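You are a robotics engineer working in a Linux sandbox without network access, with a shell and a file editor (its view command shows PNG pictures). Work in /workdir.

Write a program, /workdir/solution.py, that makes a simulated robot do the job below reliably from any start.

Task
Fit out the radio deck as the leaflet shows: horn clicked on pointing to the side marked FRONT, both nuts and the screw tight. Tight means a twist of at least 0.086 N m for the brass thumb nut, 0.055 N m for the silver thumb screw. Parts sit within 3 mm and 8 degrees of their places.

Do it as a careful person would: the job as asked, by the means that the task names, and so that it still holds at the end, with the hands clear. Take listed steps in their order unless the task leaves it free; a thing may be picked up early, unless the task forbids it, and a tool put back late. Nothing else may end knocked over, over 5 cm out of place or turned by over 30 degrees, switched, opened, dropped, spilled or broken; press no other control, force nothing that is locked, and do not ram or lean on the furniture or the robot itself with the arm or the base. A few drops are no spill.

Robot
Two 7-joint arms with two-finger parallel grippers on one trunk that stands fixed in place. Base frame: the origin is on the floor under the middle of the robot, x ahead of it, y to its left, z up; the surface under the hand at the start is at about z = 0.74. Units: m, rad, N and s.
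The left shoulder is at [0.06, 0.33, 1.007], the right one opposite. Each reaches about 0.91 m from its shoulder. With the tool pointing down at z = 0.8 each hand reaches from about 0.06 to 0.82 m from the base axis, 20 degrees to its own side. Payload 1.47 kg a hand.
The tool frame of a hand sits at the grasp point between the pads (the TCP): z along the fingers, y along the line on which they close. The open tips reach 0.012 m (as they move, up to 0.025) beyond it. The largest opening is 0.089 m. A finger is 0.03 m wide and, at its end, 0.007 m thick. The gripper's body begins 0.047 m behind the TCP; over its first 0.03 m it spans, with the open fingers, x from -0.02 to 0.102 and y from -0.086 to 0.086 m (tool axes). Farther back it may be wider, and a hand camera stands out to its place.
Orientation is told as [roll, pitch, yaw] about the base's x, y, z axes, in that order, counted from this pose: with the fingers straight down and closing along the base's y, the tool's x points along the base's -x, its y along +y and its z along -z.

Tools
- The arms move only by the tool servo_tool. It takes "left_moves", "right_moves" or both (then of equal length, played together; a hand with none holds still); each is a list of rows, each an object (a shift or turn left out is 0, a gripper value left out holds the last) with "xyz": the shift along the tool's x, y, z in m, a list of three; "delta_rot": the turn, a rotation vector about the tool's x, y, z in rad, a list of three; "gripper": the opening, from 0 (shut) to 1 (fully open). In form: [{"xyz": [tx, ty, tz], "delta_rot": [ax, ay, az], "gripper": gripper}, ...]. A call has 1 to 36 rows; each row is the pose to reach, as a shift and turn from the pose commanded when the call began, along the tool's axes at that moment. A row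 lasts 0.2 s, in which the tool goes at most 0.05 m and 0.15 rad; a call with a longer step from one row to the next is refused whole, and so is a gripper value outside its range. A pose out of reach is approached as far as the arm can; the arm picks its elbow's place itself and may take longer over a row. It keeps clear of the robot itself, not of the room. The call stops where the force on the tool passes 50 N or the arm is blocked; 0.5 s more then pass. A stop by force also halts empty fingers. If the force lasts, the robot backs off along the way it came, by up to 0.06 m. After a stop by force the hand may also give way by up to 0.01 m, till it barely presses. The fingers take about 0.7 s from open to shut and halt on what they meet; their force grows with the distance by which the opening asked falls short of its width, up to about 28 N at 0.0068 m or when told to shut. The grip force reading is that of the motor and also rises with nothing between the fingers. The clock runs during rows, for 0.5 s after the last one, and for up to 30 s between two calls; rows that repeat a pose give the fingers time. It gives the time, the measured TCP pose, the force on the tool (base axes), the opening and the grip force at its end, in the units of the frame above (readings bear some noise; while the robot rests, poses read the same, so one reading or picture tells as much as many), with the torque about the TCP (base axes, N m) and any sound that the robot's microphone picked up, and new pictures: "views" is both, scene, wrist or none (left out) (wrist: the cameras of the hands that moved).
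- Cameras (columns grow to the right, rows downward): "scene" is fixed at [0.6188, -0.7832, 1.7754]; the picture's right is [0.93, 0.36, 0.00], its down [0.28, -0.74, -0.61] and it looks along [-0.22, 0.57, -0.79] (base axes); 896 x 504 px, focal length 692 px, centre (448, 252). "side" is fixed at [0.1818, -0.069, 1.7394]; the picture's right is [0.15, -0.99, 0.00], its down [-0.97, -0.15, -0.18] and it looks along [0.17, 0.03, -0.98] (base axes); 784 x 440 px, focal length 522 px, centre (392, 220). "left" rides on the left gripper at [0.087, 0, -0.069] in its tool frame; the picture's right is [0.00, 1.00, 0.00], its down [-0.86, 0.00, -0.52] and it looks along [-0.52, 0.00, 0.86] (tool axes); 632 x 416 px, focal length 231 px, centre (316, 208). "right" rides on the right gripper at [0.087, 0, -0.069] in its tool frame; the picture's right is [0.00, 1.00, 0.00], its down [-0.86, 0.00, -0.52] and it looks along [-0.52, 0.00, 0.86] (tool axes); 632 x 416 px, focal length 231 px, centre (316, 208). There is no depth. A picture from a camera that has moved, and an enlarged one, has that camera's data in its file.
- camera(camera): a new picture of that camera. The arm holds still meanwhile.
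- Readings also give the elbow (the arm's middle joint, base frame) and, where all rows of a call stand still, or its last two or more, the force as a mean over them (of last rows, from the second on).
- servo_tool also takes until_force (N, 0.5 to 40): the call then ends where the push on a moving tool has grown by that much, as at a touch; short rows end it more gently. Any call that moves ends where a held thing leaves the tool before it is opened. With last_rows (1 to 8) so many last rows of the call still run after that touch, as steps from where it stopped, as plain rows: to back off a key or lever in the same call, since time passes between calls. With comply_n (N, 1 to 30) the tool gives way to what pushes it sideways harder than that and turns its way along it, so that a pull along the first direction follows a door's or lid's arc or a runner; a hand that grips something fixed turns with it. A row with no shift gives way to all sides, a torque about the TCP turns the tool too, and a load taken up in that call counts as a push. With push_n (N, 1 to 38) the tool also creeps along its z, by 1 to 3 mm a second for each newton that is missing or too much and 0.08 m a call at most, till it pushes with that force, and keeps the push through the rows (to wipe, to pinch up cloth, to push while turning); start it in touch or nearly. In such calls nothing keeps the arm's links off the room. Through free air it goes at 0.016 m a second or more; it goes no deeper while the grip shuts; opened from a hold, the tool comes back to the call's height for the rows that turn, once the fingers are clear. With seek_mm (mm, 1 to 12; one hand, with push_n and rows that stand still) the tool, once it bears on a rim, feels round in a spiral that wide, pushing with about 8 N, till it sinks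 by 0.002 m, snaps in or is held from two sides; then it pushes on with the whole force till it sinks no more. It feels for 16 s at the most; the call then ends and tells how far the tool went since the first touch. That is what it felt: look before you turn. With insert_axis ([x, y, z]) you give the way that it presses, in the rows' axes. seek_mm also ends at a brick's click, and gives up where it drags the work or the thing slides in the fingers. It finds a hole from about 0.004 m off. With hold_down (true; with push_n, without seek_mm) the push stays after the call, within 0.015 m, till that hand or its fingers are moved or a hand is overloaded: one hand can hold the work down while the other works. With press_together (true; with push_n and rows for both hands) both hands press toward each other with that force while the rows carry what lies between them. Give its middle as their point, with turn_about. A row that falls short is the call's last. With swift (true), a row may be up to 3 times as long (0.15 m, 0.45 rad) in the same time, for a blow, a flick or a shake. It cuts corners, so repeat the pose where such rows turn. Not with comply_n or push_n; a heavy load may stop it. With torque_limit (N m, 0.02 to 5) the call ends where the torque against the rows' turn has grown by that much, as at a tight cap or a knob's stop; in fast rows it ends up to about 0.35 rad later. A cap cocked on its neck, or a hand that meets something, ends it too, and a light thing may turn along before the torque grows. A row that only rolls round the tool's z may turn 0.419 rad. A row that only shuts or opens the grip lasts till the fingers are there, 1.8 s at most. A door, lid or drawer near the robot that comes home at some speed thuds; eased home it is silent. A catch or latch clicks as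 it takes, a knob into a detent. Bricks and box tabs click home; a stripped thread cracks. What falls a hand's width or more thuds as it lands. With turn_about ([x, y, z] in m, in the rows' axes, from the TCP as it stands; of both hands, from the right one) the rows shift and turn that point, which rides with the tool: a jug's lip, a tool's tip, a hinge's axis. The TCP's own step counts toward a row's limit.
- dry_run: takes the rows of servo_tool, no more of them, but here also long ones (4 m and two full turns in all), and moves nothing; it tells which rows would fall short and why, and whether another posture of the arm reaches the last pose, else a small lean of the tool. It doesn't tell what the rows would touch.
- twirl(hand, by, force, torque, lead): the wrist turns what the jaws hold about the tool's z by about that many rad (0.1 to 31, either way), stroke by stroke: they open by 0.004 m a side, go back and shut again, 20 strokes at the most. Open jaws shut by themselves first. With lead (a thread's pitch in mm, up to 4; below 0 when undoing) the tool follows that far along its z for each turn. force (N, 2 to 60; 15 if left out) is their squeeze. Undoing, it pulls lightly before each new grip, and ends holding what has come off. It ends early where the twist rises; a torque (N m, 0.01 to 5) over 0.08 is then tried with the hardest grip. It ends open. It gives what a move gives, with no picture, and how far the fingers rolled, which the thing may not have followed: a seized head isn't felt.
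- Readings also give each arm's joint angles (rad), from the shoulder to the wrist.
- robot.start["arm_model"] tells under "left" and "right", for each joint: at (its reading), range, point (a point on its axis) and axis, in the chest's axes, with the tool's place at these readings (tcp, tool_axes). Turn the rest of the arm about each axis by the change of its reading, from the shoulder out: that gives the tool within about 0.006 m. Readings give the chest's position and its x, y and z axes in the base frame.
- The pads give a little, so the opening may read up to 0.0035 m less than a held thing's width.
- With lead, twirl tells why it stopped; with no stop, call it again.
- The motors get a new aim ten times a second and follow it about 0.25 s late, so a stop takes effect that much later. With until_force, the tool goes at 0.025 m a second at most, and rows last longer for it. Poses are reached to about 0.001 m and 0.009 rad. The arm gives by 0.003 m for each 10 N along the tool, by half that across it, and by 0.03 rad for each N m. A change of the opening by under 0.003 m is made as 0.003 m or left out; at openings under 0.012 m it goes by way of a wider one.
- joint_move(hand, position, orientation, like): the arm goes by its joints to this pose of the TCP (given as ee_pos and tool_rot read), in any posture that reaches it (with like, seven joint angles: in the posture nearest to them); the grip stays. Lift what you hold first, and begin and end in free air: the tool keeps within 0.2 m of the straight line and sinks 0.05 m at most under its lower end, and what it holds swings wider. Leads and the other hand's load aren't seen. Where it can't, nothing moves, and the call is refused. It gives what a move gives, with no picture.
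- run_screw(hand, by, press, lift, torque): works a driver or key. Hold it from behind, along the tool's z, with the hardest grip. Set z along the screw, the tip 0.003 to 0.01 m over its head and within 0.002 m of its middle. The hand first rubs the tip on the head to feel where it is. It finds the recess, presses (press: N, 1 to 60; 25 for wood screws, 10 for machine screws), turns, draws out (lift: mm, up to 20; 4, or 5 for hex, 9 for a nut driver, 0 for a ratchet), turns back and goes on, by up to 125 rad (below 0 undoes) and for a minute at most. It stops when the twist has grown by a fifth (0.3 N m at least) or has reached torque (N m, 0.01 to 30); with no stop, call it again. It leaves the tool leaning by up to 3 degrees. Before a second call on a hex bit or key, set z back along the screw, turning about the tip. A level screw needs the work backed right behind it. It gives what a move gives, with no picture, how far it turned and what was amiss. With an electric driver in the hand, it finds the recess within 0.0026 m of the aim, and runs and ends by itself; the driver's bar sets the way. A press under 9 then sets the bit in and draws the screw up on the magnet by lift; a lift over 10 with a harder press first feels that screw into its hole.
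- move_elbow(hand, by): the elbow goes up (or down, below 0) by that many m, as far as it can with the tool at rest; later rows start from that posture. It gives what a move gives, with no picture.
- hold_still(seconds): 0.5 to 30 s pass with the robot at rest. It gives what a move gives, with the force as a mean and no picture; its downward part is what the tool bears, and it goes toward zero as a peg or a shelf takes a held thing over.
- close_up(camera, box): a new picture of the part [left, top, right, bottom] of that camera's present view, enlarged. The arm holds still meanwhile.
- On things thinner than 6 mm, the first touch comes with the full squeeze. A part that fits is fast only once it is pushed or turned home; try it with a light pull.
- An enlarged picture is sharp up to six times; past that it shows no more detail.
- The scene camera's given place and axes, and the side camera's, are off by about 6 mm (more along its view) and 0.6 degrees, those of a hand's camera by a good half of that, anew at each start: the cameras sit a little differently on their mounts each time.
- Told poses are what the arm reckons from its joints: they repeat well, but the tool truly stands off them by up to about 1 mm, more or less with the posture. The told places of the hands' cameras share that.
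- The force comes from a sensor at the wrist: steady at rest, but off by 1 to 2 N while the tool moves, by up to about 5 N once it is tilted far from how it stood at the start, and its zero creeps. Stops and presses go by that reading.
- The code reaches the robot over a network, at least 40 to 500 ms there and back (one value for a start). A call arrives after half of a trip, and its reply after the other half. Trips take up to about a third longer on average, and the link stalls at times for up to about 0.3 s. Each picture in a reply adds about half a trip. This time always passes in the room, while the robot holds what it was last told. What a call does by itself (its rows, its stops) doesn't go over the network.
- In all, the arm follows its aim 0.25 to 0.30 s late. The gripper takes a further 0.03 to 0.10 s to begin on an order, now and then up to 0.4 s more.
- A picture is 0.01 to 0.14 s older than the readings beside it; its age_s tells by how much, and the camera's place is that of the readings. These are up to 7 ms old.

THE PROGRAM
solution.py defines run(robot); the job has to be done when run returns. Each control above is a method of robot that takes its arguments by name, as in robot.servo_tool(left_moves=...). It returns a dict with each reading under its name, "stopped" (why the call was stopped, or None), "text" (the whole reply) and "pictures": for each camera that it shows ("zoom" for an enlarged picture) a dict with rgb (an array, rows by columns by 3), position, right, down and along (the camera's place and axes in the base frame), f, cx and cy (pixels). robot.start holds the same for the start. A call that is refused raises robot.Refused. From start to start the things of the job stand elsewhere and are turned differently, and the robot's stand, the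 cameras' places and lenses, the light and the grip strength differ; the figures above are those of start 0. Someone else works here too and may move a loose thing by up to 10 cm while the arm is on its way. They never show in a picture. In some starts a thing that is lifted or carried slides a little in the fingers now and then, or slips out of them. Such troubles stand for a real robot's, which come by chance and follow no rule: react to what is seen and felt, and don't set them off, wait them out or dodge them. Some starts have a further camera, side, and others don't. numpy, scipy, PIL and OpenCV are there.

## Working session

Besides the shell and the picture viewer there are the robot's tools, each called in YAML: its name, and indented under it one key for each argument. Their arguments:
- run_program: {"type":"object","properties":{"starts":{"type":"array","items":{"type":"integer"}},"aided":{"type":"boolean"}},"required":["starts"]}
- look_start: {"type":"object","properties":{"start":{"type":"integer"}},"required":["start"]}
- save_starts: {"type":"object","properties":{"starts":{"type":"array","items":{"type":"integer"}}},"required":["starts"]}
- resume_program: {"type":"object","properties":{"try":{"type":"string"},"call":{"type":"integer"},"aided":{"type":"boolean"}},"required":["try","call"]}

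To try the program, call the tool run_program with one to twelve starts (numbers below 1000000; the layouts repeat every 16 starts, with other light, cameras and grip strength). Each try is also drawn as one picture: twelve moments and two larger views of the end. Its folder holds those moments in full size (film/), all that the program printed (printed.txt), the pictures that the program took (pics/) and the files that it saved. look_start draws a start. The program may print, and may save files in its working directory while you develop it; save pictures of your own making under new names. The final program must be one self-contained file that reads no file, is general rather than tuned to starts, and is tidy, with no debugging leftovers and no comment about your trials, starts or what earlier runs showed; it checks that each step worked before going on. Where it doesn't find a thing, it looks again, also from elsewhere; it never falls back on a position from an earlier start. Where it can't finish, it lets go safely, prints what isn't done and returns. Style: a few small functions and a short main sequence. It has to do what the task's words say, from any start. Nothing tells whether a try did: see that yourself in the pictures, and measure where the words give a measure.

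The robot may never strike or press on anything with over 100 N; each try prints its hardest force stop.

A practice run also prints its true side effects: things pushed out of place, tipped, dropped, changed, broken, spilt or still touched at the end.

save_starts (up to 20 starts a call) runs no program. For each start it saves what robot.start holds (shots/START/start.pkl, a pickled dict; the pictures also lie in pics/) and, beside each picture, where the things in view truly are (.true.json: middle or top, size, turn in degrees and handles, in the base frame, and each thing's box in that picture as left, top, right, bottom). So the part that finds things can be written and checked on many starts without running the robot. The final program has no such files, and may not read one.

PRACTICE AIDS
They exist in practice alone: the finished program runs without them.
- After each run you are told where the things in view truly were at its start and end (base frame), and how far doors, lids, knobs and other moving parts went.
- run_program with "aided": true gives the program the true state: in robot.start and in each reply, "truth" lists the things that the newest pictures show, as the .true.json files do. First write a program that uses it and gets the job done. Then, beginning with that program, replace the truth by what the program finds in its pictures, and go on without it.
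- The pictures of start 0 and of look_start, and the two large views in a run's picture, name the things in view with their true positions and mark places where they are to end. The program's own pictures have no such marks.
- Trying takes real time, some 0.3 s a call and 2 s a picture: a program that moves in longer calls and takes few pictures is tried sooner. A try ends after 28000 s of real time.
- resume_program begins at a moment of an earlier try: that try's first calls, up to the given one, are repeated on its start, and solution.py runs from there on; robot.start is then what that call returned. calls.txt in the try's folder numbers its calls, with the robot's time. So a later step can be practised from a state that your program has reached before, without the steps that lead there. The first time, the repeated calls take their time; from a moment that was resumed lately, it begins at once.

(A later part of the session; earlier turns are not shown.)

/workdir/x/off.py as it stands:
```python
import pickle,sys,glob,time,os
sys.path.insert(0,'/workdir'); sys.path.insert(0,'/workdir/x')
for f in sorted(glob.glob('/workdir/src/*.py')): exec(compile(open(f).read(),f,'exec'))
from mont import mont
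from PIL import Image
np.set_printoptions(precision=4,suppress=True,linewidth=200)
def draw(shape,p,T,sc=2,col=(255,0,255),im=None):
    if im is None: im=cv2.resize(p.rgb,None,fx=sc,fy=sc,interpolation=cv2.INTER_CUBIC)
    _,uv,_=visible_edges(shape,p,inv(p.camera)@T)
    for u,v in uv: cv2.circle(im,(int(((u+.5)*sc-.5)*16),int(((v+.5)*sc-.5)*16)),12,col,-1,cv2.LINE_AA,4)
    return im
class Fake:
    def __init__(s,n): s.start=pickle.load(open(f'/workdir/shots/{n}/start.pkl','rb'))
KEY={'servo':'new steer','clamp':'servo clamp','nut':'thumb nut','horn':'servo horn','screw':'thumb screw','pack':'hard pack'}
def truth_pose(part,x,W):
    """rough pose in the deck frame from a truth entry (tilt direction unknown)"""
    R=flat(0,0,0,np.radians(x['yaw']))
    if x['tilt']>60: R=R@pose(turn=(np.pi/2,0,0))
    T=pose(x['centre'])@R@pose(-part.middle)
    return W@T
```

```bash
cd /workdir; ls runs | tail -8; sed -n '/SNAP to_horn/,$p' runs/040_start9/full.txt | cut -c1-260 | head -40; echo; sed -n '/SNAP to_horn/,$p' runs/040_start4/full.txt | cut -c1-260 | head -40
```

```text
038_start4
038_start7
039_start34
040_start13
040_start3
040_start4
040_start7
040_start9
SNAP to_horn call 113
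take left lean0 spot[-9.  5.] [118] horn est [-134.67   62.16   -0.26] r[-0.  -0.  -0.2] | true-est [-0.2  0.2 -0.7] yaw -0 tilt 0 #39
    until_force [120] t 205.0 tool [-144.2   50.7   23.8] F [ 0.2  0.1 -0.2] T [-0.02  0.04  0.  ] w 0.046 
    until_force [122] t 208.3 part [-134.2   61.7   25.1] F [ 0.1 -0.1 -0.2] T [ 0.01  0.02 -0.01] w 0.0361 
    until_force [128] t 216.3 part [-229.4  -12.5    0.8] F [-0.2  0.   0.1] T [ 0.01 -0.01 -0.01] w 0.0361 stopped in row 8 (left hand): touch
take left lean5 spot[0.  3.2] [134] horn est [-229.52  -13.45    0.39] r[ 4.1  3.7 59.1] | true-est [-0.2  0.9 -0.2] yaw 59 tilt 5 #42
    until_force [136] t 230.3 tool [-226.6  -14.8   26.4] F [ 0.1 -0.2  0.1] T [0.02 0.01 0.  ] w 0.0239 
    until_force [138] t 233.5 part [-229.7  -13.3   26.2] F [ 0.1 -0.1 -0.5] T [ 0.03  0.01 -0.02] w 0.0141 
    until_force [158] t 246.8 part [-57.9  -0.3  60.6] F [ 0.1 -0.2  0.2] T [0.03 0.02 0.  ] w 0.0141 stopped in row 3 (left hand): touch
    push_n,comply_n [159] t 249.4 part [-57.9  -0.3  60.5] F [ 0.  -0.1  4.1] T [ 0.    0.01 -0.01] w 0.0141 
    push_n,seek_mm [161] t 267.3 part [-59.   -0.8  57.3] F [0.7 0.5 4.5] T [ 0.02 -0.02 -0.02] w 0.0141 the left tool went since the first touch: [-0.0005, 0.0008, -0.0031]
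measure [168] horn est [-57.81  -0.8   56.8 ] r[  0.6  -0.1 -12.3] | true-est [-0.1  1.  -0.2] yaw -13 tilt 6 #56
    until_force [173] t 283.4 tool [-58.1 -28.4  88. ] F [-0.5 -0.4  1.6] T [ 0.06  0.03 -0.01] w 0.0448 stopped in row 6 (left hand): touch
measure [176] horn est [-57.14  -0.31  58.5 ] r[-0.2 -0.4 -9.8] | true-est [-2.1  0.3 -2.2] yaw -15 tilt 6 #59
measure [181] horn est [-57.97  -0.85  57.27] r[  1.1  -0.2 -13.5] | true-est [-0.7  0.9 -0.5] yaw -15 tilt 6 #61
measure [186] horn est [-57.1   -0.92  57.26] r[  0.7  -0.1 -17.6] | true-est [-0.8  0.7 -0.8] yaw -15 tilt 6 #63
horn: it does not sit in its seat
take left lean6 spot[0.  3.2] [196] horn est [-57.59   0.2   58.54] r[  5.6  -0.9 -14.6] | true-est [-0.8  0.  -1.2] yaw -15 tilt 6 #65
    until_force [198] t 316.0 tool [-58.1  -2.2  85.6] F [ 0.3 -0.2 -0.4] T [0.02 0.04 0.  ] w 0.0236 
    until_force [200] t 319.2 part [-57.2  -0.1  84. ] F [ 0.3 -0.1 -0.3] T [ 0.01  0.04 -0.01] w 0.0141 
    until_force [213] t 327.7 part [-58.1  -0.2  58.2] F [0.2 0.2 0.4] T [-0.03  0.05  0.  ] w 0.0141 stopped in row 3 (left hand): touch
    push_n,comply_n [214] t 330.4 part [-57.9   0.4  58. ] F [-0.6  0.5  5.5] T [0.   0.08 0.  ] w 0.0141 
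measure [221] horn est [-57.77   0.18  58.1 ] r[ 7.6 -0.3 -0.6] | true-est [-2.2  0.7  0.3] yaw -12 tilt 6 #75
    until_force [226] t 345.6 tool [-58.1 -28.3  88.4] F [0.1 0.6 0.7] T [-0.06  0.01 -0.01] w 0.0448 stopped in row 6 (left hand): touch
measure [229] horn est [-57.34  -0.11  58.74] r[ 0.  -0.2 -6.9] | true-est [-1.5  0.2 -2. ] yaw -11 tilt 6 #78
measure [234] horn est [-58.31  -0.67  57.03] r[  0.9  -0.4 -10.2] | true-est [ 0.1  0.7 -0.2] yaw -11 tilt 6 #80
measure [239] horn est [-57.31  -0.67  57.12] r[  0.7   0.1 -14.2] | true-est [-0.5  0.7 -0.6] yaw -11 tilt 6 #82
horn: it does not sit in its seat
take left lean6 spot[0.  3.2] [245] horn est [-57.79   0.5   58.56] r[  5.6   0.6 -11.3] | true-est [-0.5 -0.1 -1.2] yaw -11 tilt 6 #83
    until_force [247] t 373.9 tool [-58.   -1.7  86.9] F [ 0.4 -0.1 -0.2] T [ 0.01  0.06 -0.01] w 0.0239 
    until_force [249] t 377.0 part [-58.1   0.3  84.1] F [ 0.3 -0.4 -0.6] T [0.06 0.04 0.  ] w 0.0141 
    until_force [268] t 387.9 part [-57.9   0.1  59.8] F [ 0.  -0.1  0.1] T [0.02 0.02 0.  ] w 0.0141 stopped in row 4 (left hand): touch
    push_n,comply_n [269] t 390.6 part [-57.7   0.8  59.7] F [-1.   0.3  5.9] T [ 0.03  0.13 -0.01] w 0.0141 
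    push_n,seek_mm [271] t 408.4 part [-58.1  -0.8  57.1] F [-0.3 -0.2  5.6] T [-0.02  0.07 -0.01] w 0.0141 the left tool went since the first touch: [-0.0007, 0.0002, -0.0026]
measure [278] horn est [-58.52   0.15  56.38] r[ -0.   -0.2 -17.9] | true-est [-0.4 -0.3  0.2] yaw -18 tilt 6 #97
    until_force [283] t 424.0 tool [-58.1 -28.6  87.7] F [-0.7 -0.2  1.4] T [ 0.01  0.   -0.01] w 0.0448 stopped in row 6 (left hand): touch
measure [286] horn est [-58.68   0.76  58.27] r[  0.2  -0.3 -16.5] | true-est [-1.7  0.2 -1.4] yaw -21 tilt 6 #100
measure [291] horn est [-58.89  -0.03  57.79] r[  0.6   0.  -19.5] | true-est [-0.8  0.9 -1.2] yaw -21 tilt 6 #102
measure [296] horn est [-57.83  -1.05  56.1 ] r[  0.8  -0.5 -23.5] | true-est [-0.8  1.5  0.3] yaw -21 tilt 6 #104
horn: it does not sit in its seat

SNAP to_horn call 139
take left lean15 spot[9.  3.2] [143] horn est [-134.86   61.32   -0.26] r[-0.   0.  -0.2] | true-est [ 0.6 -0.7  0.3] yaw 0 tilt 0 #43
    until_force [145] t 260.8 tool [-134.4   63.9   28.5] F [ 0.  -0.6  0.4] T [0.08 0.02 0.02] w 0.0241 
    until_force [147] t 263.8 part [-134.6   61.3   24.6] F [-0.1 -0.6  0.3] T [0.09 0.01 0.02] w 0.014 
    until_force [154] t 275.4 part [-137.1  -69.4   -0.6] F [ 0.3 -1.4  0.2] T [0.23 0.01 0.  ] w 0.014 stopped in row 9 (left hand): touch
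take left lean0 spot[0.  3.2] [160] horn est [-137.26  -69.47   -0.26] r[ 0.  -0.  89.9] | true-est [ 0.3 -0.7  0.3] yaw 89 tilt 5 #46
    until_force [162] t 291.5 tool [-137.3  -69.4   26.8] F [ 0.1 -0.5  0.1] T [0.1  0.01 0.  ] w 0.0241 
    until_force [164] t 295.0 part [-137.5  -69.5   25.5] F [ 0.3 -0.5 -0.1] T [ 0.08  0.03 -0.01] w 0.014 
    until_force [180] t 308.6 part [-57.4   0.7  59.9] F [ 0.1 -0.6  0. ] T [ 0.1   0.   -0.01] w 0.014 stopped in row 3 (left hand): touch
    push_n,comply_n [181] t 311.2 part [-57.4   1.3  58.8] F [ 0.  -0.1  5.4] T [0.06 0.03 0.01] w 0.014 
measure [188] horn est [-57.62  -0.12  57.19] r[  0.8  -0.1 -12.5] | true-est [ 0.3 -0.6  0.5] yaw -13 tilt 6 #58
    until_force [193] t 327.2 tool [-56.9 -28.1  88.3] F [ 0.  -0.6  1.6] T [ 0.11 -0.02  0.01] w 0.0451 stopped in row 6 (left hand): touch
measure [196] horn est [-56.72   0.55  59.26] r[-0.  -0.1 -8.5] | true-est [-1.3 -0.4 -1.8] yaw -13 tilt 6 #61
measure [201] horn est [-58.03   0.15  56.14] r[  0.3  -0.4 -12.7] | true-est [ 0.6 -0.2  1.2] yaw -13 tilt 6 #63
measure [206] horn est [-56.83  -0.49  56.24] r[  0.9   0.2 -15.3] | true-est [ 0.2 -0.   1.4] yaw -13 tilt 6 #65
horn: it does not sit in its seat
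take left lean6 spot[0.  3.2] [216] horn est [-57.26   0.97  58.84] r[  5.6   0.7 -13.3] | true-est [ 0.3 -1.1 -0.3] yaw -13 tilt 6 #67
    until_force [218] t 361.3 tool [-56.8  -1.3  86.9] F [ 0.2 -0.8  0.1] T [0.13 0.02 0.02] w 0.0241 
    until_force [220] t 364.4 part [-57.5   0.8  83.1] F [ 0.  -0.8 -0.1] T [0.14 0.   0.01] w 0.014 
    until_force [236] t 375.2 part [-56.8   0.2  60.8] F [ 0.1 -0.7  0.1] T [0.12 0.02 0.  ] w 0.014 stopped in row 3 (left hand): touch
    push_n,comply_n [237] t 377.8 part [-56.6   0.6  60.8] F [ 0.2 -0.7  5.6] T [0.09 0.01 0.  ] w 0.014 
    push_n,seek_mm [239] t 395.9 part [-60.2   0.6  56.4] F [-0.6 -1.7  5.3] T [0.11 0.06 0.  ] w 0.014 the left tool went since the first touch: [0.0009, 0.0035, -0.0041]
measure [245] horn est [-57.62   0.04  47.6 ] r[ 0.2  0.  -1. ] | true-est [-3.2 -2.9 -1.1] yaw -0 tilt 93 #79
    until_force [250] t 410.9 tool [-57.  -28.6  83.2] F [-0.1 -0.5  1.6] T [ 0.12 -0.02  0.  ] w 0.0448 
measure [256] horn est None #82
measure [261] horn est None #84
measure [266] horn est None #86
horn: it does not sit in its seat
take left lean4 spot[0.  3.2] [281] horn est [-60.64 -71.45   0.26] r[ 4.2 -0.3 -0.2] | true-est [ 0.2 -0.4  1.1] yaw -0 tilt 5 #90
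    until_force [283] t 477.1 tool [-60.7 -73.8  26.8] F [-0.2 -0.7 -0.2] T [ 0.11 -0.04  0.  ] w 0.0245 
    until_force [285] t 480.1 part [-60.2 -71.7  26. ] F [-0.1 -0.8 -0.4] T [ 0.11 -0.02  0.  ] w 0.014 
    until_force [305] t 494.3 part [-58.    0.7  58.1] F [-0.2 -0.6  0.3] T [ 0.12 -0.01 -0.01] w 0.014 stopped in row 3 (left hand): touch
    push_n,comply_n [306] t 497.0 part [-57.4   1.1  57.9] F [-0.4 -0.4  5. ] T [ 0.09 -0.06  0.  ] w 0.014 
measure [313] horn est [-57.57  -0.03  57.22] r[  0.9  -0.  -17.2] | true-est [ 0.  -0.3  0.6] yaw -17 tilt 6 #104
    until_force [318] t 512.9 tool [-57.4 -28.9  88.5] F [ 0.  -1.   0.7] T [ 0.12 -0.07  0.  ] w 0.0448 stopped in row 6 (left hand): touch
measure [321] horn est [-57.23   0.49  58.42] r[  0.1   0.1 -12.1] | true-est [-0.9 -0.7 -1. ] yaw -17 tilt 6 #107
measure [326] horn est [-57.71   0.37  57.53] r[  0.6   0.2 -15.2] | true-est [-0.2 -0.7 -0.2] yaw -17 tilt 6 #109
measure [331] horn est [-57.04  -0.07  56.88] r[  0.5   0.2 -19. ] | true-est [ 0.  -0.6  0.6] yaw -17 tilt 6 #111
horn: it does not sit in its seat
take left lean6 spot[0.  3.2] [341] horn est [-57.22   1.24  58.59] r[  5.6   0.8 -16.6] | true-est [-0.2 -1.4 -0.1] yaw -17 tilt 6 #113
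```

```bash
cd /workdir; cat src/f_plan.py; cat src/g_move.py src/h_see.py
```

```text
# ---------------------------------------------------------------- the parts, and how to take them where they belong

TABLE = -10 * MM
LEANS = np.radians(np.add.outer([0, 90, 180, -90], [0, 15, 35, 45, 55, 75]).ravel())
PAD_SPOTS = np.array([(0, 7), (0, 5), (0, 3.2), (9, 5), (-9, 5), (9, 3.2), (-9, 3.2), (11, 3.8), (-11, 3.8),
                      (12.5, 5), (-12.5, 5)]) * MM
YAWS = np.radians(np.arange(0, 360, 15))
ROOM_TO_TAKE, ROOM_TO_LEAVE = 10 * MM, 4.5 * MM


def grasps_of(pinches):
    """Tool poses in a part's frame, with their widths and how loosely they hold.

    A pinch is the yaw of the line on which the fingers close (None: the part's z), the width and the point taken.
    """
    poses, widths, costs = [], [], []
    for yaw, width, point in pinches:
        frame = pose(np.array(point) * MM, (np.pi / 2, 0, 0) if yaw is None else (0, 0, yaw - np.pi / 2))
        for flip in (0, np.pi):
            for lean in LEANS:
                T = frame @ pose(turn=(0, np.pi + lean, 0)) @ flat(0, 0, 0, flip)
                for aside, deep in PAD_SPOTS:
                    poses.append(T @ pose((aside, 0, deep - tip_reach(width * MM))))
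                    widths.append(width * MM)
                    costs.append(60 * (0.007 - deep) + 40 * abs(aside))
    return np.array(poses), np.array(widths), np.array(costs)


class Part:
    """ups are the directions of its own frame that can point up while it lies still, the usual one first.

    It is put into its seat by the first of its pinches; the others only serve to move it.
    x is its place on the deck. levels are its heights (mm): where it begins to go in, where it is surely in,
    where it is let go, and where it ends. It comes down aside of x where something stands close by.
    """

    def __init__(self, name, shape, ups, pinches, x, levels, yaws=(0,), aside=0):
        self.name, self.shape, self.yaws, self.lead_in = name, shape, yaws, np.array([aside, 0, 7]) * MM
        self.entry, self.inside, self.level, self.home = np.array(levels) * MM
        self.seat = pose((x * MM, 0, self.level))
        self.middle = (shape.points.min(0) + shape.points.max(0)) / 2
        self.radius = norm(shape.points - self.middle).max()
        self.rests = [self.resting(pose(turn=swing(up, UP))) for up in ups]
        self.grasps, self.widths, self.looseness = grasps_of(pinches)
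        self.seating = np.arange(len(self.grasps)) < len(self.grasps) / len(pinches)
        self.round = len(yaws) > 2
        self.pose, self.grasp, self.held, self.misses = None, None, None, []
        self.seated, self.fast, self.done = False, False, False

    def resting(self, T):
        """The pose turned as T, with its middle over the origin and its lowest point at z = 0."""
        return pose((*-apply(T, self.middle)[:2], -apply(T, self.shape.points)[:, 2].min())) @ T

    def twins(self, T):
        """The poses that look the same as T. Of a round part on its side, those with x level."""
        if self.round and abs(T[2, 2]) < 0.7:
            return [T @ flat(0, 0, 0, np.arctan2(-T[2, 0], T[2, 1]))]
        return [T @ flat(0, 0, 0, yaw) for yaw in self.yaws]

    def like(self, T, other):
        """The pose that looks the same as T and is turned the least from the other."""
        if self.round:
            return T @ flat(0, 0, 0, yaw_of(inv(T) @ other))
        return min(self.twins(T), key=lambda twin: norm(turn_of(inv(twin) @ other)))

    def offset(self, T, other):
        """How far apart, and how far turned from each other, two poses of the part are."""
        return norm(apply(T, self.middle) - apply(other, self.middle)), norm(turn_of(inv(self.like(T, other)) @ other))

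    @property
    def place(self):
        return apply(self.pose, self.middle)


def make_parts():
    across = np.pi / 2
    servo = Part("servo", servo_shape(), [UP, Y, -Y], [(across, 19.7, (0, 0, 30)), (0, 54.7, (0, 0, 24))],
                 -48, (45.5, 19.2, 15.7, 15.7))
    clamp = Part("clamp", clamp_shape(), [UP], [(across, 30, (x, 0, 4.2)) for x in (0, -28, 28)],
                 -48, (57.2, 47.2, 44.2, 44.2), (0, np.pi))
    nuts = [Part(name, nut_shape(), [UP, Y], [(0, 14.2, (0, 0, 6.3))], x, (57.2, 54.9, 53.9, 49.2), YAWS)
            for name, x in (("first nut", -13), ("second nut", -83))]
    horn = Part("horn", horn_shape(), [UP, -UP, X, -X], [(0, 14.1, (0, 0, 6.2)), (across, 35.9, (0, -10.9, 6.2))],
                -58, (60.8, 59.2, 57.5, 56.3))
    screw = Part("screw", screw_shape(), [UP, Y, -UP], [(0, 12.6, (0, 0, 15)), (None, 18.9, (0, 0, 9.6))],
                 -58, (64, 62, 60.1, 56.1), YAWS)
    pack = Part("pack", pack_shape(), [UP, -UP, Y, -Y, X, -X], [(across, 46.7, (0, 0, 20)), (None, 24.5, (0, 0, 12.2))],
                42.6, (30.5, 20.5, 17.7, 17.7), aside=6)
    return [servo, clamp, *nuts, horn, screw, pack]


def lattice(x0, x1, y0, y1, z0, z1, spacing=9.0):
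    """Points on the faces of a box (mm)."""
    ticks = [np.linspace(a, b, int((b - a) / spacing) + 2) for a, b in ((x0, x1), (y0, y1), (z0, z1))]
    points = grid(*ticks)
    return points[((points == points.min(0)) | (points == points.max(0))).any(1)] * MM


def finger_points(opening):
    """The outlines of the fingers' plates and spines, in the tool's frame."""
    plate = np.vstack([rounded(15.6, 0, 38), np.c_[np.arange(-10.5, 11, 3), np.zeros(8)],
                       [(x, y) for x in (-15.6, 15.6) for y in range(6, 36, 4)]])
    spine = np.array([(x, y) for x in (-8.2, -2.7, 2.7, 8.2) for y in (6, 14, 25, 40)])
    points = np.vstack([np.c_[outline, np.full(len(outline), z)]
                        for outline, z in ((plate, 0.2), (plate, 3.8), (plate, 7.3), (spine, 11), (spine, 14))]) * MM
    return np.vstack([apply(T, points) for T in finger_poses(opening)])


def body_points(opening):
    """The gripper's links, its body and camera, and the wrist, in the tool's frame."""
    links = opening / MM / 2 + 42
    camera = apply(pose((0.087, 0, -0.069), (0, -0.547, 0)), lattice(-13, 13, -14, 14, -26, 1))
    return np.vstack([lattice(-19, 19, -links + 20, links - 20, -30, -22), lattice(-20, 20, -links, links, -80, -47, 13),
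                      lattice(-58, 38, -45, 45, -140, -90, 16), lattice(-48, 48, -48, 48, -290, -150, 24), camera])


class Relief:
    """The heights of what stands on the table, on a grid of 1 mm, for a hand to keep clear of."""
    HALF = np.array([480, 380])

    def __init__(self, parts):
        x, y = np.indices(2 * self.HALF + 1) * MM - self.HALF[:, None, None] * MM
        leaflet, neighbours = np.clip((y - 0.122) * 1.45, 0, 0.28), 0.07 * (x < -0.355)
        self.exact = TABLE + np.maximum(leaflet, neighbours)
        for shape, T in [(BOARD, np.eye(4)), (DECK, np.eye(4))] + [(p.shape, p.pose) for p in parts if p.pose is not None]:
            self.draw(shape, T)
        self.near, self.wide = (ndimage.maximum_filter(self.exact, size) for size in (3, 17))
        self.low = ndimage.minimum_filter(self.exact, 5)

    def cells(self, points):
        cells = np.clip(np.rint(points[..., :2] / MM).astype(int) + self.HALF, 0, 2 * self.HALF)
        return cells[..., 0], cells[..., 1]

    def draw(self, shape, T):
        i, j = self.cells(apply(T, shape.points))
        i, j = np.mgrid[i.min():i.max() + 1, j.min():j.max() + 1].reshape(2, -1)
        ground = np.c_[(np.c_[i, j] - self.HALF) * MM, np.full(len(i), TABLE)]
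        depth = shape.depth(apply(inv(T), ground + UP), apply(inv(T), ground))
        self.exact[i, j] = np.maximum(self.exact[i, j], TABLE + depth)

    def gap(self, heights, poses, points):
        """For each pose, how far the lowest of the points that ride with it is above the heights."""
        placed = points @ np.swapaxes(poses[..., :3, :3], -1, -2) + poses[..., None, :3, 3]
        return (placed[..., 2] - heights[self.cells(placed)]).min(-1)


def grasp_costs(hands, relief, part, T, room, seated=False, cramped=np.inf):
    """For each hand and grasp, the cost of holding the part that way at pose T; infinite where it can't be done."""
    tools = T @ part.grasps
    lean, skew = angle(tools[:, :3, 2], -UP), abs(tools[:, 2, 1])
    costs = np.array([hand.strain(tools) + hand.strain(raised(tools, 0.04)) for hand in hands]) / 2
    costs += part.looseness + 1.5 * lean + 2 * skew + [[0.1 * hand.parked] for hand in hands]
    for miss in part.misses:
        costs += 1.5 * (abs(tools - miss)[:, :3] < (0.3, 0.3, 0.3, 0.02)).all((1, 2))
    costs[:, (lean > 1.1) | (skew > 0.45)] = np.inf
    if seated:
        costs[:, (tools[:, 2, 0] < -0.3) | ~part.seating] = np.inf
    if seated and "nut" in part.name:
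        costs[:, (lean > 0.01) | (norm(part.grasps[:, :2, 3]) > 1 * MM)] = np.inf
    for width in np.unique(part.widths):
        some = np.flatnonzero(np.isfinite(costs).any(0) & (part.widths == width))
        fingers = np.vstack([finger_points(width), finger_points(width + room)])
        tips = relief.gap(relief.near, tools[some], fingers)
        body = relief.gap(relief.wide, tools[some], body_points(width + room))
        tight = 200 * np.maximum(0, 1.3 * MM - tips) + 30 * np.maximum(0, 0.025 - body)
        tight += np.where(tips > 0.4 * MM, 0, cramped)
        costs[:, some] += np.where((tips > -1.2 * MM) & (body > 6 * MM), tight, np.inf)
    return costs


def free_spots(relief, radius, count=4):
    """Places on the board with room round them, well apart from one another."""
    clear = ndimage.distance_transform_edt(abs(relief.exact) < 0.5 * MM) * MM
    clear = np.minimum(clear, radius + 0.03) - 0.05 * norm(np.indices(clear.shape).T - relief.HALF).T * MM
    spots = []
    for _ in range(count):
        cell = np.array(np.unravel_index(clear.argmax(), clear.shape))
        spots.append((cell - relief.HALF) * MM)
        clear[max(0, cell[0] - 70):cell[0] + 70, max(0, cell[1] - 70):cell[1] + 70] = -1
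    return spots


def stops_for(part, relief, rests):
    """Poses in which the part could be set down on the board."""
    stops = [flat(*spot, 0, yaw) @ rest for spot in free_spots(relief, part.radius) for rest in rests for yaw in YAWS[::2]]
    return [T for T in stops if relief.gap(relief.wide, T, part.shape.points) > -0.5 * MM]


def plan(hands, relief, part):
    """The hand, the grasp and the pose to set the part down in: its seat, or a stop on the way to a better grasp.

    Also tells whether it is the seat. None where no hand has a clear way to take the part.
    """
    def costs_at(poses, room, **options):
        return np.array([grasp_costs(hands, relief, part, T, room, **options) for T in poses])
    twins, seats = part.twins(part.pose), part.twins(part.seat)
    here, ahead, stops = costs_at(twins, ROOM_TO_TAKE, cramped=6), costs_at(seats, ROOM_TO_LEAVE, seated=True), []
    if (here.min(0) + ahead).min() > 6:
        stops = stops_for(part, relief, part.rests[1:] if part.name == "screw" else part.rests)
        there, best = costs_at(stops, ROOM_TO_TAKE), ahead.min(0)
        for _ in range(2):
            via = there + (there + best).min((1, 2))[:, None, None] + 1
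            best = np.minimum(best, via.min(0))
        ahead = np.concatenate([ahead, via])
    total = here.min(0) + ahead
    if not np.isfinite(total.min()):
        return None
    goal, hand, grasp = np.unravel_index(total.argmin(), total.shape)
    part.pose = twins[here[:, hand, grasp].argmin()]
    return hands[hand], grasp, (seats + stops)[goal], goal < len(seats)


def rough_plan(hands, relief, part):
    """The hand, an upright pose round any piece of the part, the opening, and the shift that leads into the open."""
    points = apply(part.pose, part.shape.points)
    ground, options = points[:, 2].min(), []
    for yaw, share in product(YAWS, (0, 0.3, 0.6, 1)):
        frame = flat(*part.place[:2], ground + 2.5 * MM + tip_reach(0.018), yaw) @ DOWN
        x, y, _ = apply(inv(frame), points).T
        for aside in share * np.array([x.min() - 0.008, x.max() + 0.008]):
            y_between = y[abs(x - aside) < 0.017]
            opening = np.clip(np.ptp(y_between) + 6 * MM, 0.015, FULL_OPENING)
            T = frame @ pose((aside, (y_between.min() + y_between.max()) / 2, 0))
            outline = np.vstack([finger_points(opening), finger_points(opening - 8 * MM), body_points(opening)])
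            if opening < FULL_OPENING and relief.gap(relief.near, T, outline) > 0.4 * MM:
                options += [(hand.strain(T) + share + 10 * opening, hand, T, opening) for hand in hands]
    cost, hand, T, opening = min(options, key=lambda option: option[0], default=[np.inf] * 4)
    if np.isinf(cost):
        part.pose = None
        raise Trouble("no hand has a clear way to take it")
    clear = ndimage.distance_transform_edt(relief.exact < ground + 2 * MM).clip(0, 30)

    def room(way):
        return sum(clear[relief.cells(points + t * way)].min() for t in (0.2, 0.5, 1)) - 200 * way[1]
    return hand, T, opening, max(circle(0, 0, 0.025, 1 * MM, 24), key=room)


# ---------------------------------------------------------------- moving about

class Job:
    def __init__(self, robot):
        self.hands = [Hand(robot, side) for side in ("left", "right")]
        self.hand, self.parts, self.looks = self.hands[0], make_parts(), []

    def relief(self, without=None):
        return Relief([part for part in self.parts if part is not without])

    def screen(self, picture, without=None):
        """Tells a picture which known things may stand in front of what is looked for."""
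        known = [(DECK, np.eye(4))] * (without is not DECK)
        known += [(part.shape, part.pose) for part in self.parts if part.pose is not None and part is not without]
        picture.screens = picture.screens[:2] + [(shape, T, -0.2 * MM) for shape, T in known]
        return picture


def glide(hand, way, opening=None):
    """Through free air, by way of some poses."""
    way = [hand.tool, *way]
    if not hand.follow([T for a, b in zip(way, way[1:]) for T in between(a, b, 0.03)], opening):
        raise Trouble(f"the {hand.side} arm was stopped: {hand.reply['stopped']}")


def travel(hand, goal, relief=None, cargo=np.zeros((0, 3)), margin=0.03, opening=None):
    """Goes up, across and down to goal, with the hand and the cargo's points a margin above everything."""
    poses = np.array(hand.leg(goal))
    lifts = np.zeros(len(poses))
    if relief is not None:
        points = np.vstack([finger_points(opening or hand.width), finger_points(hand.width), cargo,
                            body_points(max(hand.width, opening or 0))])
        lifts = ndimage.maximum_filter1d(np.maximum(0, margin - relief.gap(relief.wide, poses, points)), 5)
    way = [raised(T, lift) for T, lift in zip(poses, lifts)]
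    glide(hand, way[:1] * 2)
    for first in range(0, len(way), 24):
        glide(hand, way[first:first + 24], opening)
        hand.raise_elbow()
    if not hand.is_at(way[-1]):
        glide(hand, way[-1:])
    if not hand.is_at(way[-1]):
        glide(hand, [raised(hand.tool, 0.08)])
        hand.jump(raised(way[-1], 0.09))
        glide(hand, way[-1:], opening)
    if not hand.is_at(way[-1]):
        raise Trouble(f"the {hand.side} arm does not reach")
    glide(hand, [goal])


def park(hand, relief=None):
    if not hand.parked:
        aside = hand.shoulder + hand.base[:3, :3] @ (0.27, 0.17 * hand.sign, 0.02)
        travel(hand, hand.rolled(aside, -UP, -0.5 * hand.sign), relief, margin=0.08)
        hand.parked = True


def bring_out(job, hand, relief=None):
    """Makes room for a hand to work."""
    park(job.hands[hand is job.hands[0]], relief)
    job.hand, hand.parked = hand, False


def overlook(hand, spot, height, ahead, lean=0.3):
    """The tool pose that has the camera straight above a spot, with the fingers on the side opposite to ahead."""
    out = unit(np.array([*ahead[:2], 0]))
    T = pose(turn=lean * np.cross(out, UP)) @ flat(0, 0, 0, np.arctan2(-out[1], -out[0])) @ DOWN
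    return pose(spot + height * UP - apply(T, hand.mount[:3, 3])) @ T


# ---------------------------------------------------------------- finding the deck

def board_in(picture, level):
    """The pose of the green board in a picture, up to a half turn; None unless it is all there."""
    red, green, blue = cv2.GaussianBlur(picture.smooth, (0, 0), 1).transpose(2, 0, 1)
    mask = ((green > 1.12 * red + 3) & (green > blue + 2)).astype(np.uint8)
    mask = cv2.morphologyEx(mask, cv2.MORPH_OPEN, np.ones((3, 3)))
    for outline in cv2.findContours(cv2.dilate(mask, np.ones((9, 9))), cv2.RETR_EXTERNAL, cv2.CHAIN_APPROX_NONE)[0]:
        within = cv2.drawContours(np.zeros_like(mask), [outline], 0, 1, -1) & mask
        points = picture.at_height(np.argwhere(within)[:, ::-1].astype(float), level)
        centre, size, turn = cv2.minAreaRect(points[:, :2].astype(np.float32))
        if abs(max(size) - 0.595) < 0.035 and abs(min(size) - 0.215) < 0.025:
            return flat(*centre, level, np.radians(turn + 90 * (size[0] < size[1])))
    return None


def find_deck(job):
    """Looks down from high above until the board is in view, and anchors both hands to the deck on it."""
    hand = job.hands[0]
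    bring_out(job, hand)
    for x, y in ((0.5, 0.02), (0.62, 0.1), (0.42, -0.08), (0.5, 0.25), (0.55, -0.15)):
        travel(hand, overlook(hand, np.array([x, y, 0.75]), 0.44, X, 0.45), opening=FULL_OPENING)
        fit_fingers(hand)
        board = board_in(hand.picture(), 0.74 - TABLE)
        if board is not None:
            picture = hand.picture(board[:3, 3], 0.12)
            deck, found = max((fit_pose(DECK, picture, board @ flat(0, 0, 0, yaw), (0.01, 0.01, 0.002, 0.002, 0.002, 0.03),
                                        (15, 6)) for yaw in (0, np.pi)), key=lambda fit: fit[1].mean())
            if found.mean() > 0.5:
                for each in job.hands:
                    each.anchor(flat(*deck[:3, 3], yaw_of(deck)))
                return
    raise Trouble("the deck is nowhere to be seen")


def fit_fingers(hand):
    """Finds how the camera truly sits from where it sees the fingers. Returns the picture."""
    picture = hand.picture(hand.tool[:3, 3], 0.04)
    picture.screens, fingers = [], finger_poses(hand.width)
    x, found = fit_edges([(FINGER, picture)] * 2,
                         lambda x: [inv(hand.mount @ hand.fix @ pose(x[:3], x[3:])) @ T for T in fingers],
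                         [0.004] * 3 + [0.006] * 3, (9, 4, 2))
    if found.mean() > 0.6:
        hand.fix = hand.fix @ pose(x[:3], x[3:])
    return picture


def calibrate(job, hand):
    """Sees the servo's well from four sides, and fits the camera's seat and the deck's pose together."""
    relief, well = job.relief(), np.array([-0.048, 0, 0.04])
    bring_out(job, hand, relief)
    out = (well - hand.shoulder) * (1, 1, 0)
    at = well + 0.07 * UP - unit(out) * max(0, norm(out) - 0.66)
    pictures, close = [], []
    for roll in (-2.2, -0.75, 0.75, 2.2):
        travel(hand, hand.rolled(at, -UP, roll * hand.sign), relief, opening=0.06)
        if abs(roll) < 1:
            close.append(fit_fingers(hand))
        pictures.append(hand.picture(well, 0.05))
    views = [(DECK, picture) for picture in pictures] + [(FINGER, picture) for picture in close for _ in range(2)]
    fingers = finger_poses(hand.width) * len(close)

    def seen_at(x):
        fix, deck, slack = hand.fix @ pose(x[:3], x[3:6]), pose(x[6:9], x[9:12]), pose(x[12:15], x[15:])
        return [inv(p.told @ fix) @ deck for p in pictures] + [inv(hand.mount @ fix) @ slack @ T for T in fingers]
    spread = [0.002] * 3 + [0.006] * 3 + [0.006, 0.006, 0.003, 0.002, 0.002, 0.02] + [0.0006] * 3 + [0.002] * 3
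    x, found = fit_edges(views, seen_at, spread, (8, 4, 2))
    if found.mean() < 0.6:
        raise Trouble(f"the {hand.side} camera does not make out the deck")
    hand.fix, slack = hand.fix @ pose(x[:3], x[3:6]), pose(x[12:15], x[15:])
    hand.mount, hand.tool = inv(slack) @ hand.mount, hand.tool @ slack
    hand.anchor(pose(x[6:9], x[9:12]))
```

```bash
cd /workdir; grep -n "snap" runs/040_start9/full.txt | head; grep -n -B8 -A22 "snap'" runs/040_start9/full.txt | cut -c1-230 | head -70; grep -c "" runs/03[5-7]*/full.txt | head -0; grep -h "seek_mm" runs/03[2-7]*/full.txt | cut -c1-250 | awk '{print}' | sed 's/push_n,seek_mm//; s/T \[[^]]*\]//; s/the \(left\|right\) tool went since the first touch//' | head -80
```

```text
102:   [639] ['heard: snap']
103:    push_n,seek_mm [639] t 1047.1 part [-58.6   1.2  57.6] F [ 0.9 -1.   2.6] T [-0.01  0.04  0.02] w 0.0141 the left tool went since the first touch: [0.0017, 0.0004, -0.004] | heard: snap | stopped in row 10 (left hand): it sank and bears again, or is held from two sides
142:   [805] ['heard: snap']
143:    push_n,comply_n [805] t 1313.2 tool [-58.4  -0.4  87.7] F [-1.   0.5 21.4] T [0.02 0.14 0.04] w 0.0 heard: snap
94-measure [606] horn est [-58.19  -0.52  57.1 ] r[  1.   -0.3 -11.3] | true-est [ 0.1  0.7 -0.4] yaw -12 tilt 6 #200
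95-measure [611] horn est [-57.06  -1.15  56.39] r[  0.8  -0.2 -15. ] | true-est [-0.4  1.3 -0.1] yaw -12 tilt 6 #202
96-horn: it does not sit in its seat
97-take left lean6 spot[0.  3.2] [617] horn est [-57.81   0.72  58.39] r[  5.6   0.3 -12.3] | true-est [-0.2 -0.2 -1.2] yaw -12 tilt 6 #203
98-    until_force [619] t 1022.1 tool [-58.7  -1.6  85.5] F [0.2 0.  0.2] T [0.   0.04 0.02] w 0.0239 
99-    until_force [621] t 1025.1 part [-58.    0.1  83.3] F [ 0.5 -0.1 -0.1] T [0.01 0.08 0.01] w 0.0141 
100-    until_force [636] t 1034.7 part [-57.7  -0.1  61.8] F [ 0.8 -0.3  0.6] T [0.03 0.07 0.02] w 0.0141 stopped in row 3 (left hand): touch
101-    push_n,comply_n [637] t 1037.4 part [-57.6   0.3  61.7] F [-0.4  0.1  5.2] T [0.02 0.08 0.03] w 0.0141 
102:   [639] ['heard: snap']
103-    push_n,seek_mm [639] t 1047.1 part [-58.6   1.2  57.6] F [ 0.9 -1.   2.6] T [-0.01  0.04  0.02] w 0.0141 the left tool went since the first touch: [0.0017, 0.0004, -0.004] | heard: snap | stopped in row 10 (left hand): it 
104-measure [645] horn est [-58.16   0.23  56.32] r[-0.3 -0.1 -1.5] | true-est [-1.1 -0.  -0.9] yaw -1 tilt 0 #215
105-    until_force [650] t 1060.5 tool [-58.2 -28.4  86.3] F [0.5 0.1 5. ] T [ 0.   -0.03  0.01] w 0.0452 
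106-measure [653] horn est [-57.38   0.    56.91] r[ 0.1 -0.1 -1.5] | true-est [-1.2  0.1 -1.4] yaw -1 tilt 0 #218
107-    until_force [660] t 1073.5 tool [-58.2   0.1  87.9] F [ 0.3 -0.1  0.7] T [0.03 0.06 0.02] w 0.0 stopped in row 5 (left hand): touch
108-    push_n,comply_n [661] t 1076.1 tool [-58.1   0.1  87.8] F [-0.1 -0.2 12.3] T [ 0.1   0.13 -0.02] w 0.0 
109-    push_n,comply_n [663] t 1079.7 tool [-58.2  -0.4  87.9] F [-0.7  0.3 22.9] T [0.07 0.19 0.01] w 0.0 
110-    push_n,comply_n [665] t 1083.4 tool [-58.7  -1.1  87.7] F [-0.2  0.3 27.8] T [0.02 0.12 0.04] w 0.0 
111-    push_n,comply_n [667] t 1087.0 tool [-59.   -1.5  87.7] F [ 0.3  0.3 34.1] T [0.01 0.18 0.  ] w 0.0 
112-measure [672] horn est [-58.7   -0.34  56.83] r[-0.2 -0.2  0. ] | true-est [-0.6 -0.4 -1.4] yaw 0 tilt 0 #221
113-horn: it does not click on
114-take left lean0 spot[0.  3.2] [682] horn est [-61.25  -0.59  52.94] r[ 0.  -0.   0.1] | true-est [ 1.9 -0.1  2.5] yaw 0 tilt 0 #223
115-    until_force [684] t 1114.3 tool [-60.6 -11.5  78.8] F [ 0.5 -0.1  0. ] T [0.03 0.07 0.03] w 0.046 
116-   [686 t1117.2] servo_tool stopped=stopped in row 5 (left hand): the held thing left the tool; the commanded pose is now the measured one
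117-horn: it slipped in the fingers
118-measure [691] horn est [-58.33   1.3   57.72] r[ 0.  -0.4  0.3] | true-est [-0.9  0.5 -1.4] yaw -0 tilt 0 #225
119-    until_force [698] t 1132.1 tool [-58.3  -0.4  88.2] F [ 0.4 -0.2  0.5] T [0.02 0.09 0.01] w 0.0 stopped in row 4 (left hand): touch
120-    push_n,comply_n [699] t 1134.7 tool [-57.9   0.3  87.8] F [-0.1  0.3 11.9] T [-0.01  0.12 -0.03] w 0.0 
121-    push_n,comply_n [701] t 1138.3 tool [-58.1   0.1  88.1] F [-0.1  0.5 21.7] T [-0.04  0.14  0.01] w 0.0 
122-    push_n,comply_n [703] t 1142.0 tool [-58.6  -0.5  87.8] F [-0.1  0.2 27.7] T [-0.01  0.12  0.  ] w 0.0 
123-    push_n,comply_n [705] t 1145.6 tool [-58.8  -1.2  87.9] F [ 0.   0.2 33.7] T [ 0.    0.18 -0.01] w 0.0 
124-measure [710] horn est [-58.66  -0.25  56.85] r[-0.1 -0.4  0.2] | true-est [-0.6 -0.4 -1.2] yaw -0 tilt 0 #228
--
134-    until_force [776] t 1256.0 part [-57.5  -0.3  60.5] F [0.4 0.1 0.4] T [0.   0.07 0.01] w 0.0141 stopped in row 4 (left hand): touch
135-    push_n,comply_n [777] t 1258.6 part [-57.2   0.2  60.4] F [0.6 0.1 5. ] T [-0.03  0.08  0.01] w 0.0141 
136-    push_n,seek_mm [779] t 1276.9 part [-57.5  -0.9  58.2] F [2.3 1.7 3.8] T [-0.01  0.05  0.03] w 0.0141 the left tool went since the first touch: [-0.0012, -0.0001, 0.0]
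137-measure [786] horn est [-57.55  -0.33  57.33] r[ 8.6 -0.3 -4.5] | true-est [ 0.3 -0.2  0.5] yaw -4 tilt 6 #250
138-    until_force [792] t 1294.4 tool [-58.4 -27.3  87.4] F [0.4 0.4 5.2] T [-0.02 -0.09  0.02] w 0.0452 
139-measure [795] horn est [-57.7   -0.59  57.59] r[ 0.2 -0.4 -1.8] | true-est [-1.3 -0.2 -1.2] yaw -6 tilt 6 #253
140-    until_force [802] t 1306.9 tool [-58.4  -0.9  89. ] F [0.5 0.  0.6] T [-0.01  0.1   0.03] w 0.0 stopped in row 4 (left hand): touch
141-    push_n,comply_n [803] t 1309.5 tool [-58.2   0.1  88.7] F [-1.   0.4 12.1] T [0.03 0.1  0.02] w 0.0 
142:   [805] ['heard: snap']
143-    push_n,comply_n [805] t 1313.2 tool [-58.4  -0.4  87.7] F [-1.   0.5 21.4] T [0.02 0.14 0.04] w 0.0 heard: snap
144-measure [810] horn est [-58.49  -0.23  56.82] r[-0.2 -0.1 -6.3] | true-est [-0.8 -0.6 -1.3] yaw -6 tilt 0 #256
     [190] t 358.4 part [-13.    0.4  54.3] F [1.8 3.  2. ]  w 0.0144 : [0.0, 0.0, -0.0006]
     [612] t 1166.1 part [-57.8  -0.   60.8] F [-0.6 -0.4  0.4]  w 0.0119 : [-0.0002, -0.0008, -0.0035] | stopped in row 10 (right hand): it sank and bears again, or is held 
     [151] t 317.4 part [-47.3  -0.5  44.4] F [ 1.2  0.1 -0.5]  w 0.0299 : [-0.0006, -0.0011, 0.0] | stopped in row 10 (right hand): it sank and bears again, or is held from two
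     [572] t 1094.5 part [-58.4   0.6  58.7] F [ 0.4 -2.2 -0.2]  w 0.0141 : [0.0001, 0.0024, -0.0023] | stopped in row 10 (right hand): it sank and bears again, or is held from 
     [98] t 188.7 part [-48.   -0.4  15.9] F [0.6 5.4 3.3]  w 0.02 : [-0.0005, -0.0003, 0.0002]
     [128] t 223.5 part [-48.8   0.3  44.3] F [-0.4  0.   0.9]  w 0.0299 : [0.0007, 0.001, -0.0093] | stopped in row 10 (left hand): it sank and bears again, or is held from t
     [745] t 1574.0 part [41.6 -0.  17.5] F [-0.4  0.4 -0.9]  w 0.0473 : [-0.0001, 0.0001, -0.0098] | stopped in row 10 (right hand): it sank and bears again, or is held from
     [161] t 344.7 part [-46.9  -0.3  45. ] F [0.1 0.8 1. ]  w 0.0301 : [-0.0011, -0.0012, 0.0001] | stopped in row 10 (right hand): it sank and bears again, or is held from 
     [552] t 989.5 part [-59.3  -0.5  57.3] F [ 1.4 -3.1  5.8]  w 0.0141 : [0.0003, 0.0028, -0.0024]
     [130] t 288.9 part [-48.2  -0.2  16.5] F [ 2.5 -0.2  3.3]  w 0.02 : [0.0004, -0.0003, -0.0003]
     [164] t 342.7 part [-46.5  -0.4  54.3] F [3.6 1.8 4.2]  w 0.03 : [0.0001, -0.0005, -0.0002]
     [186] t 363.1 part [-46.8  -0.5  44.5] F [0.2 0.4 0.8]  w 0.03 : [-0.0003, -0.0016, -0.0095] | stopped in row 10 (left hand): it sank and bears again, or is held from two
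     [557] t 1005.9 part [-59.    0.1  57.7] F [-0.1 -0.5  2.2]  w 0.014 : [0.0007, 0.001, -0.0025] | stops so far: 1, the hardest at 50 N | stopped in row 10 (left hand): it 
     [166] t 323.6 part [-48.6  -0.1  44.6] F [-0.8 -0.7  2.5]  w 0.03 : [-0.0001, 0.0009, -0.0005]
     [504] t 899.8 part [-59.2  -0.8  57.6] F [-0.4 -1.3  4.5]  w 0.014 : [-0.0003, 0.0021, -0.0025]
```

```bash
cd /workdir; python x/m.py 040_start4:74:80 list | cut -c1-250; python x/m.py 040_start4:75:79 x 4 400
```

```text
Traceback (most recent call last):
  File "/workdir/x/m.py", line 30, in <module>
    mont(ims,'/workdir/v/a.png',int(sys.argv[3]),int(sys.argv[4]),labels=lab)
                                    ~~~~~~~~^^^
IndexError: list index out of range
```

```bash
cd /workdir; cat x/m.py | head -12; ls -la v/a.png
```

```text
"""m.py runs(comma) selection(tags or indices, comma) cols width [nofit]"""
exec(open('/workdir/x/off.py').read())
SH={p.name:p.shape for p in make_parts()}; SH['deck']=DECK; SH['finger']=FINGER
def load(run,want=None):
    f=(glob.glob(f'/workdir/runs/{run}/log.pkl')+glob.glob(f'/workdir/runs/{run}*/log.pkl'))[0]; L=pickle.load(open(f,'rb')); P=[]
    for i,d in enumerate(L):
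        if want and not want(i,d): continue
        d['rgb']=cv2.imread(f[:-7]+d['rgb']) if isinstance(d['rgb'],str) else cv2.imdecode(d['rgb'],1); p=Picture(d,d['base']); p.camera=p.told@d['fix']; p.d=d; p.tag=d['tag']; p.ix=i
        p.screens=[(FINGER,d['tool']@T,.8*MM) for T in finger_poses(d['grip_width'])]; P.append(p)
    return P
if __name__=='__main__' and sys.argv[0].endswith('m.py'):
    ims=[];lab=[]
-rw-r--r-- 1 agent agent 292404 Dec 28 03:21 v/a.png
```

View /workdir/v/a.png

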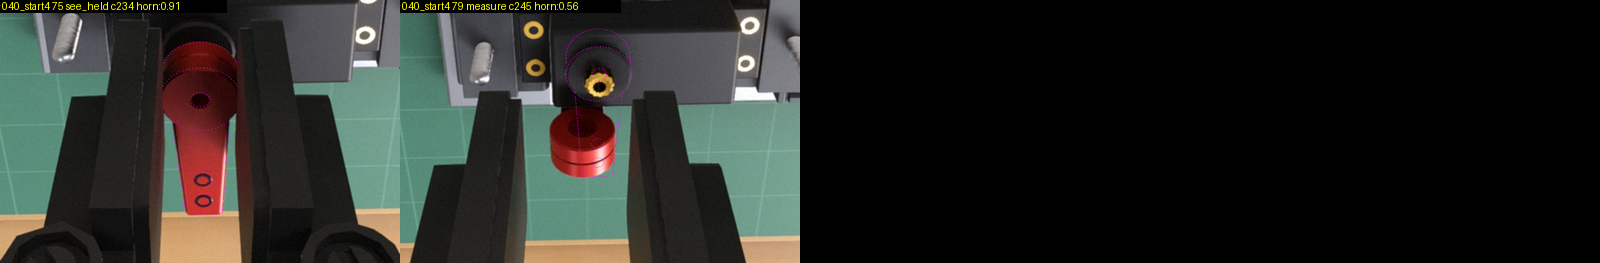

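```bash
cd /workdir; python x/m.py 040_start4:76,77,78 x 3 500 2>&1 | tail -2 || true; sed -n 12,32p x/m.py
```

```text
      ~~~~~~~~~~~~~~~~~~~~~~~~~~~~~~~~~~~~~~~~~~~~~~~~~~~~~~~~~~~~~~~~~~~~~~~~~~~~~~~~~~~~~~^^^
IndexError: list index out of range
    ims=[];lab=[]
    for run in sys.argv[1].split(','):
        sel=sys.argv[2].split(',')
        if ':' in run: run,sel=run.split(':')[0],run.split(':')[1:]
        if sel[0]=='list':
            lo,hi=map(int,(sel[1:]+['0','9999'])[:2]) if len(sel)!=2 else (int(sel[1]),9999)
            load(run,lambda i,d:print(f"{i}:{d['tag']}@{d['call']}",end=' ') if lo<=d['call']<=hi else None); print(); sys.exit()
        for a in list(sel):
            if '-' in a: lo,hi=a.split('-'); sel+=[str(k) for k in range(int(lo),int(hi)+1)]
        for p in load(run,lambda i,d:d['tag'] in sel or str(i) in sel):
            if p.tag in sel or str(p.ix) in sel:
                im=cv2.resize(p.rgb,None,fx=2,fy=2,interpolation=cv2.INTER_CUBIC); best={}
                for n,T,s in p.d['fits']:
                    if n not in best or s>=best[n][1]-.02: best[n]=(T,s)
                if len(sys.argv)<=5:
                    for n,(T,s) in best.items():
                        if n in SH and n!='finger': draw(SH[n],p,p.camera@T,im=im,col=(255,0,255) if n!='deck' else (0,255,255))
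                ims.append(Image.fromarray(im)); lab.append(f"{run} {p.ix} {p.tag} c{p.d['call']} "+' '.join(f'{n}:{s:.2f}' for n,(T,s) in best.items()))
    mont(ims,'/workdir/v/a.png',int(sys.argv[3]),int(sys.argv[4]),labels=lab)
```

```bash
cd /workdir; python x/m.py 040_start4:76-78 x 3 500 2>&1 | tail -2; sed -n '/SNAP to_servo/,/SNAP to_horn/p' runs/040_start4/full.txt | grep measure
```

```text
(no output)
```

View /workdir/v/a.png

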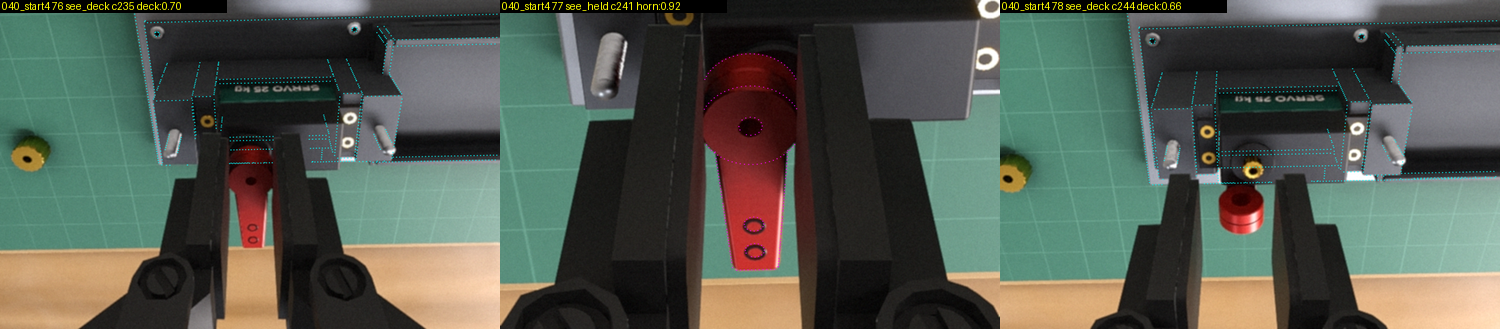

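```bash
cd /workdir; grep measure runs/040_start4/full.txt | head -4
```

```text
measure [137] servo est [-47.36  -0.11  15.24] r[-0.3  0.1 -0.1] | true-est [ 0.2 -1.1  0.3] yaw 0 tilt 0 #40
measure [139] servo est [-47.36   0.03  15.24] r[-0.2  0.  -0.1] | true-est [ 0.2 -1.2  0.3] yaw 0 tilt 0 #42
measure [188] horn est [-57.62  -0.12  57.19] r[  0.8  -0.1 -12.5] | true-est [ 0.3 -0.6  0.5] yaw -13 tilt 6 #58
measure [196] horn est [-56.72   0.55  59.26] r[-0.  -0.1 -8.5] | true-est [-1.3 -0.4 -1.8] yaw -13 tilt 6 #61
```

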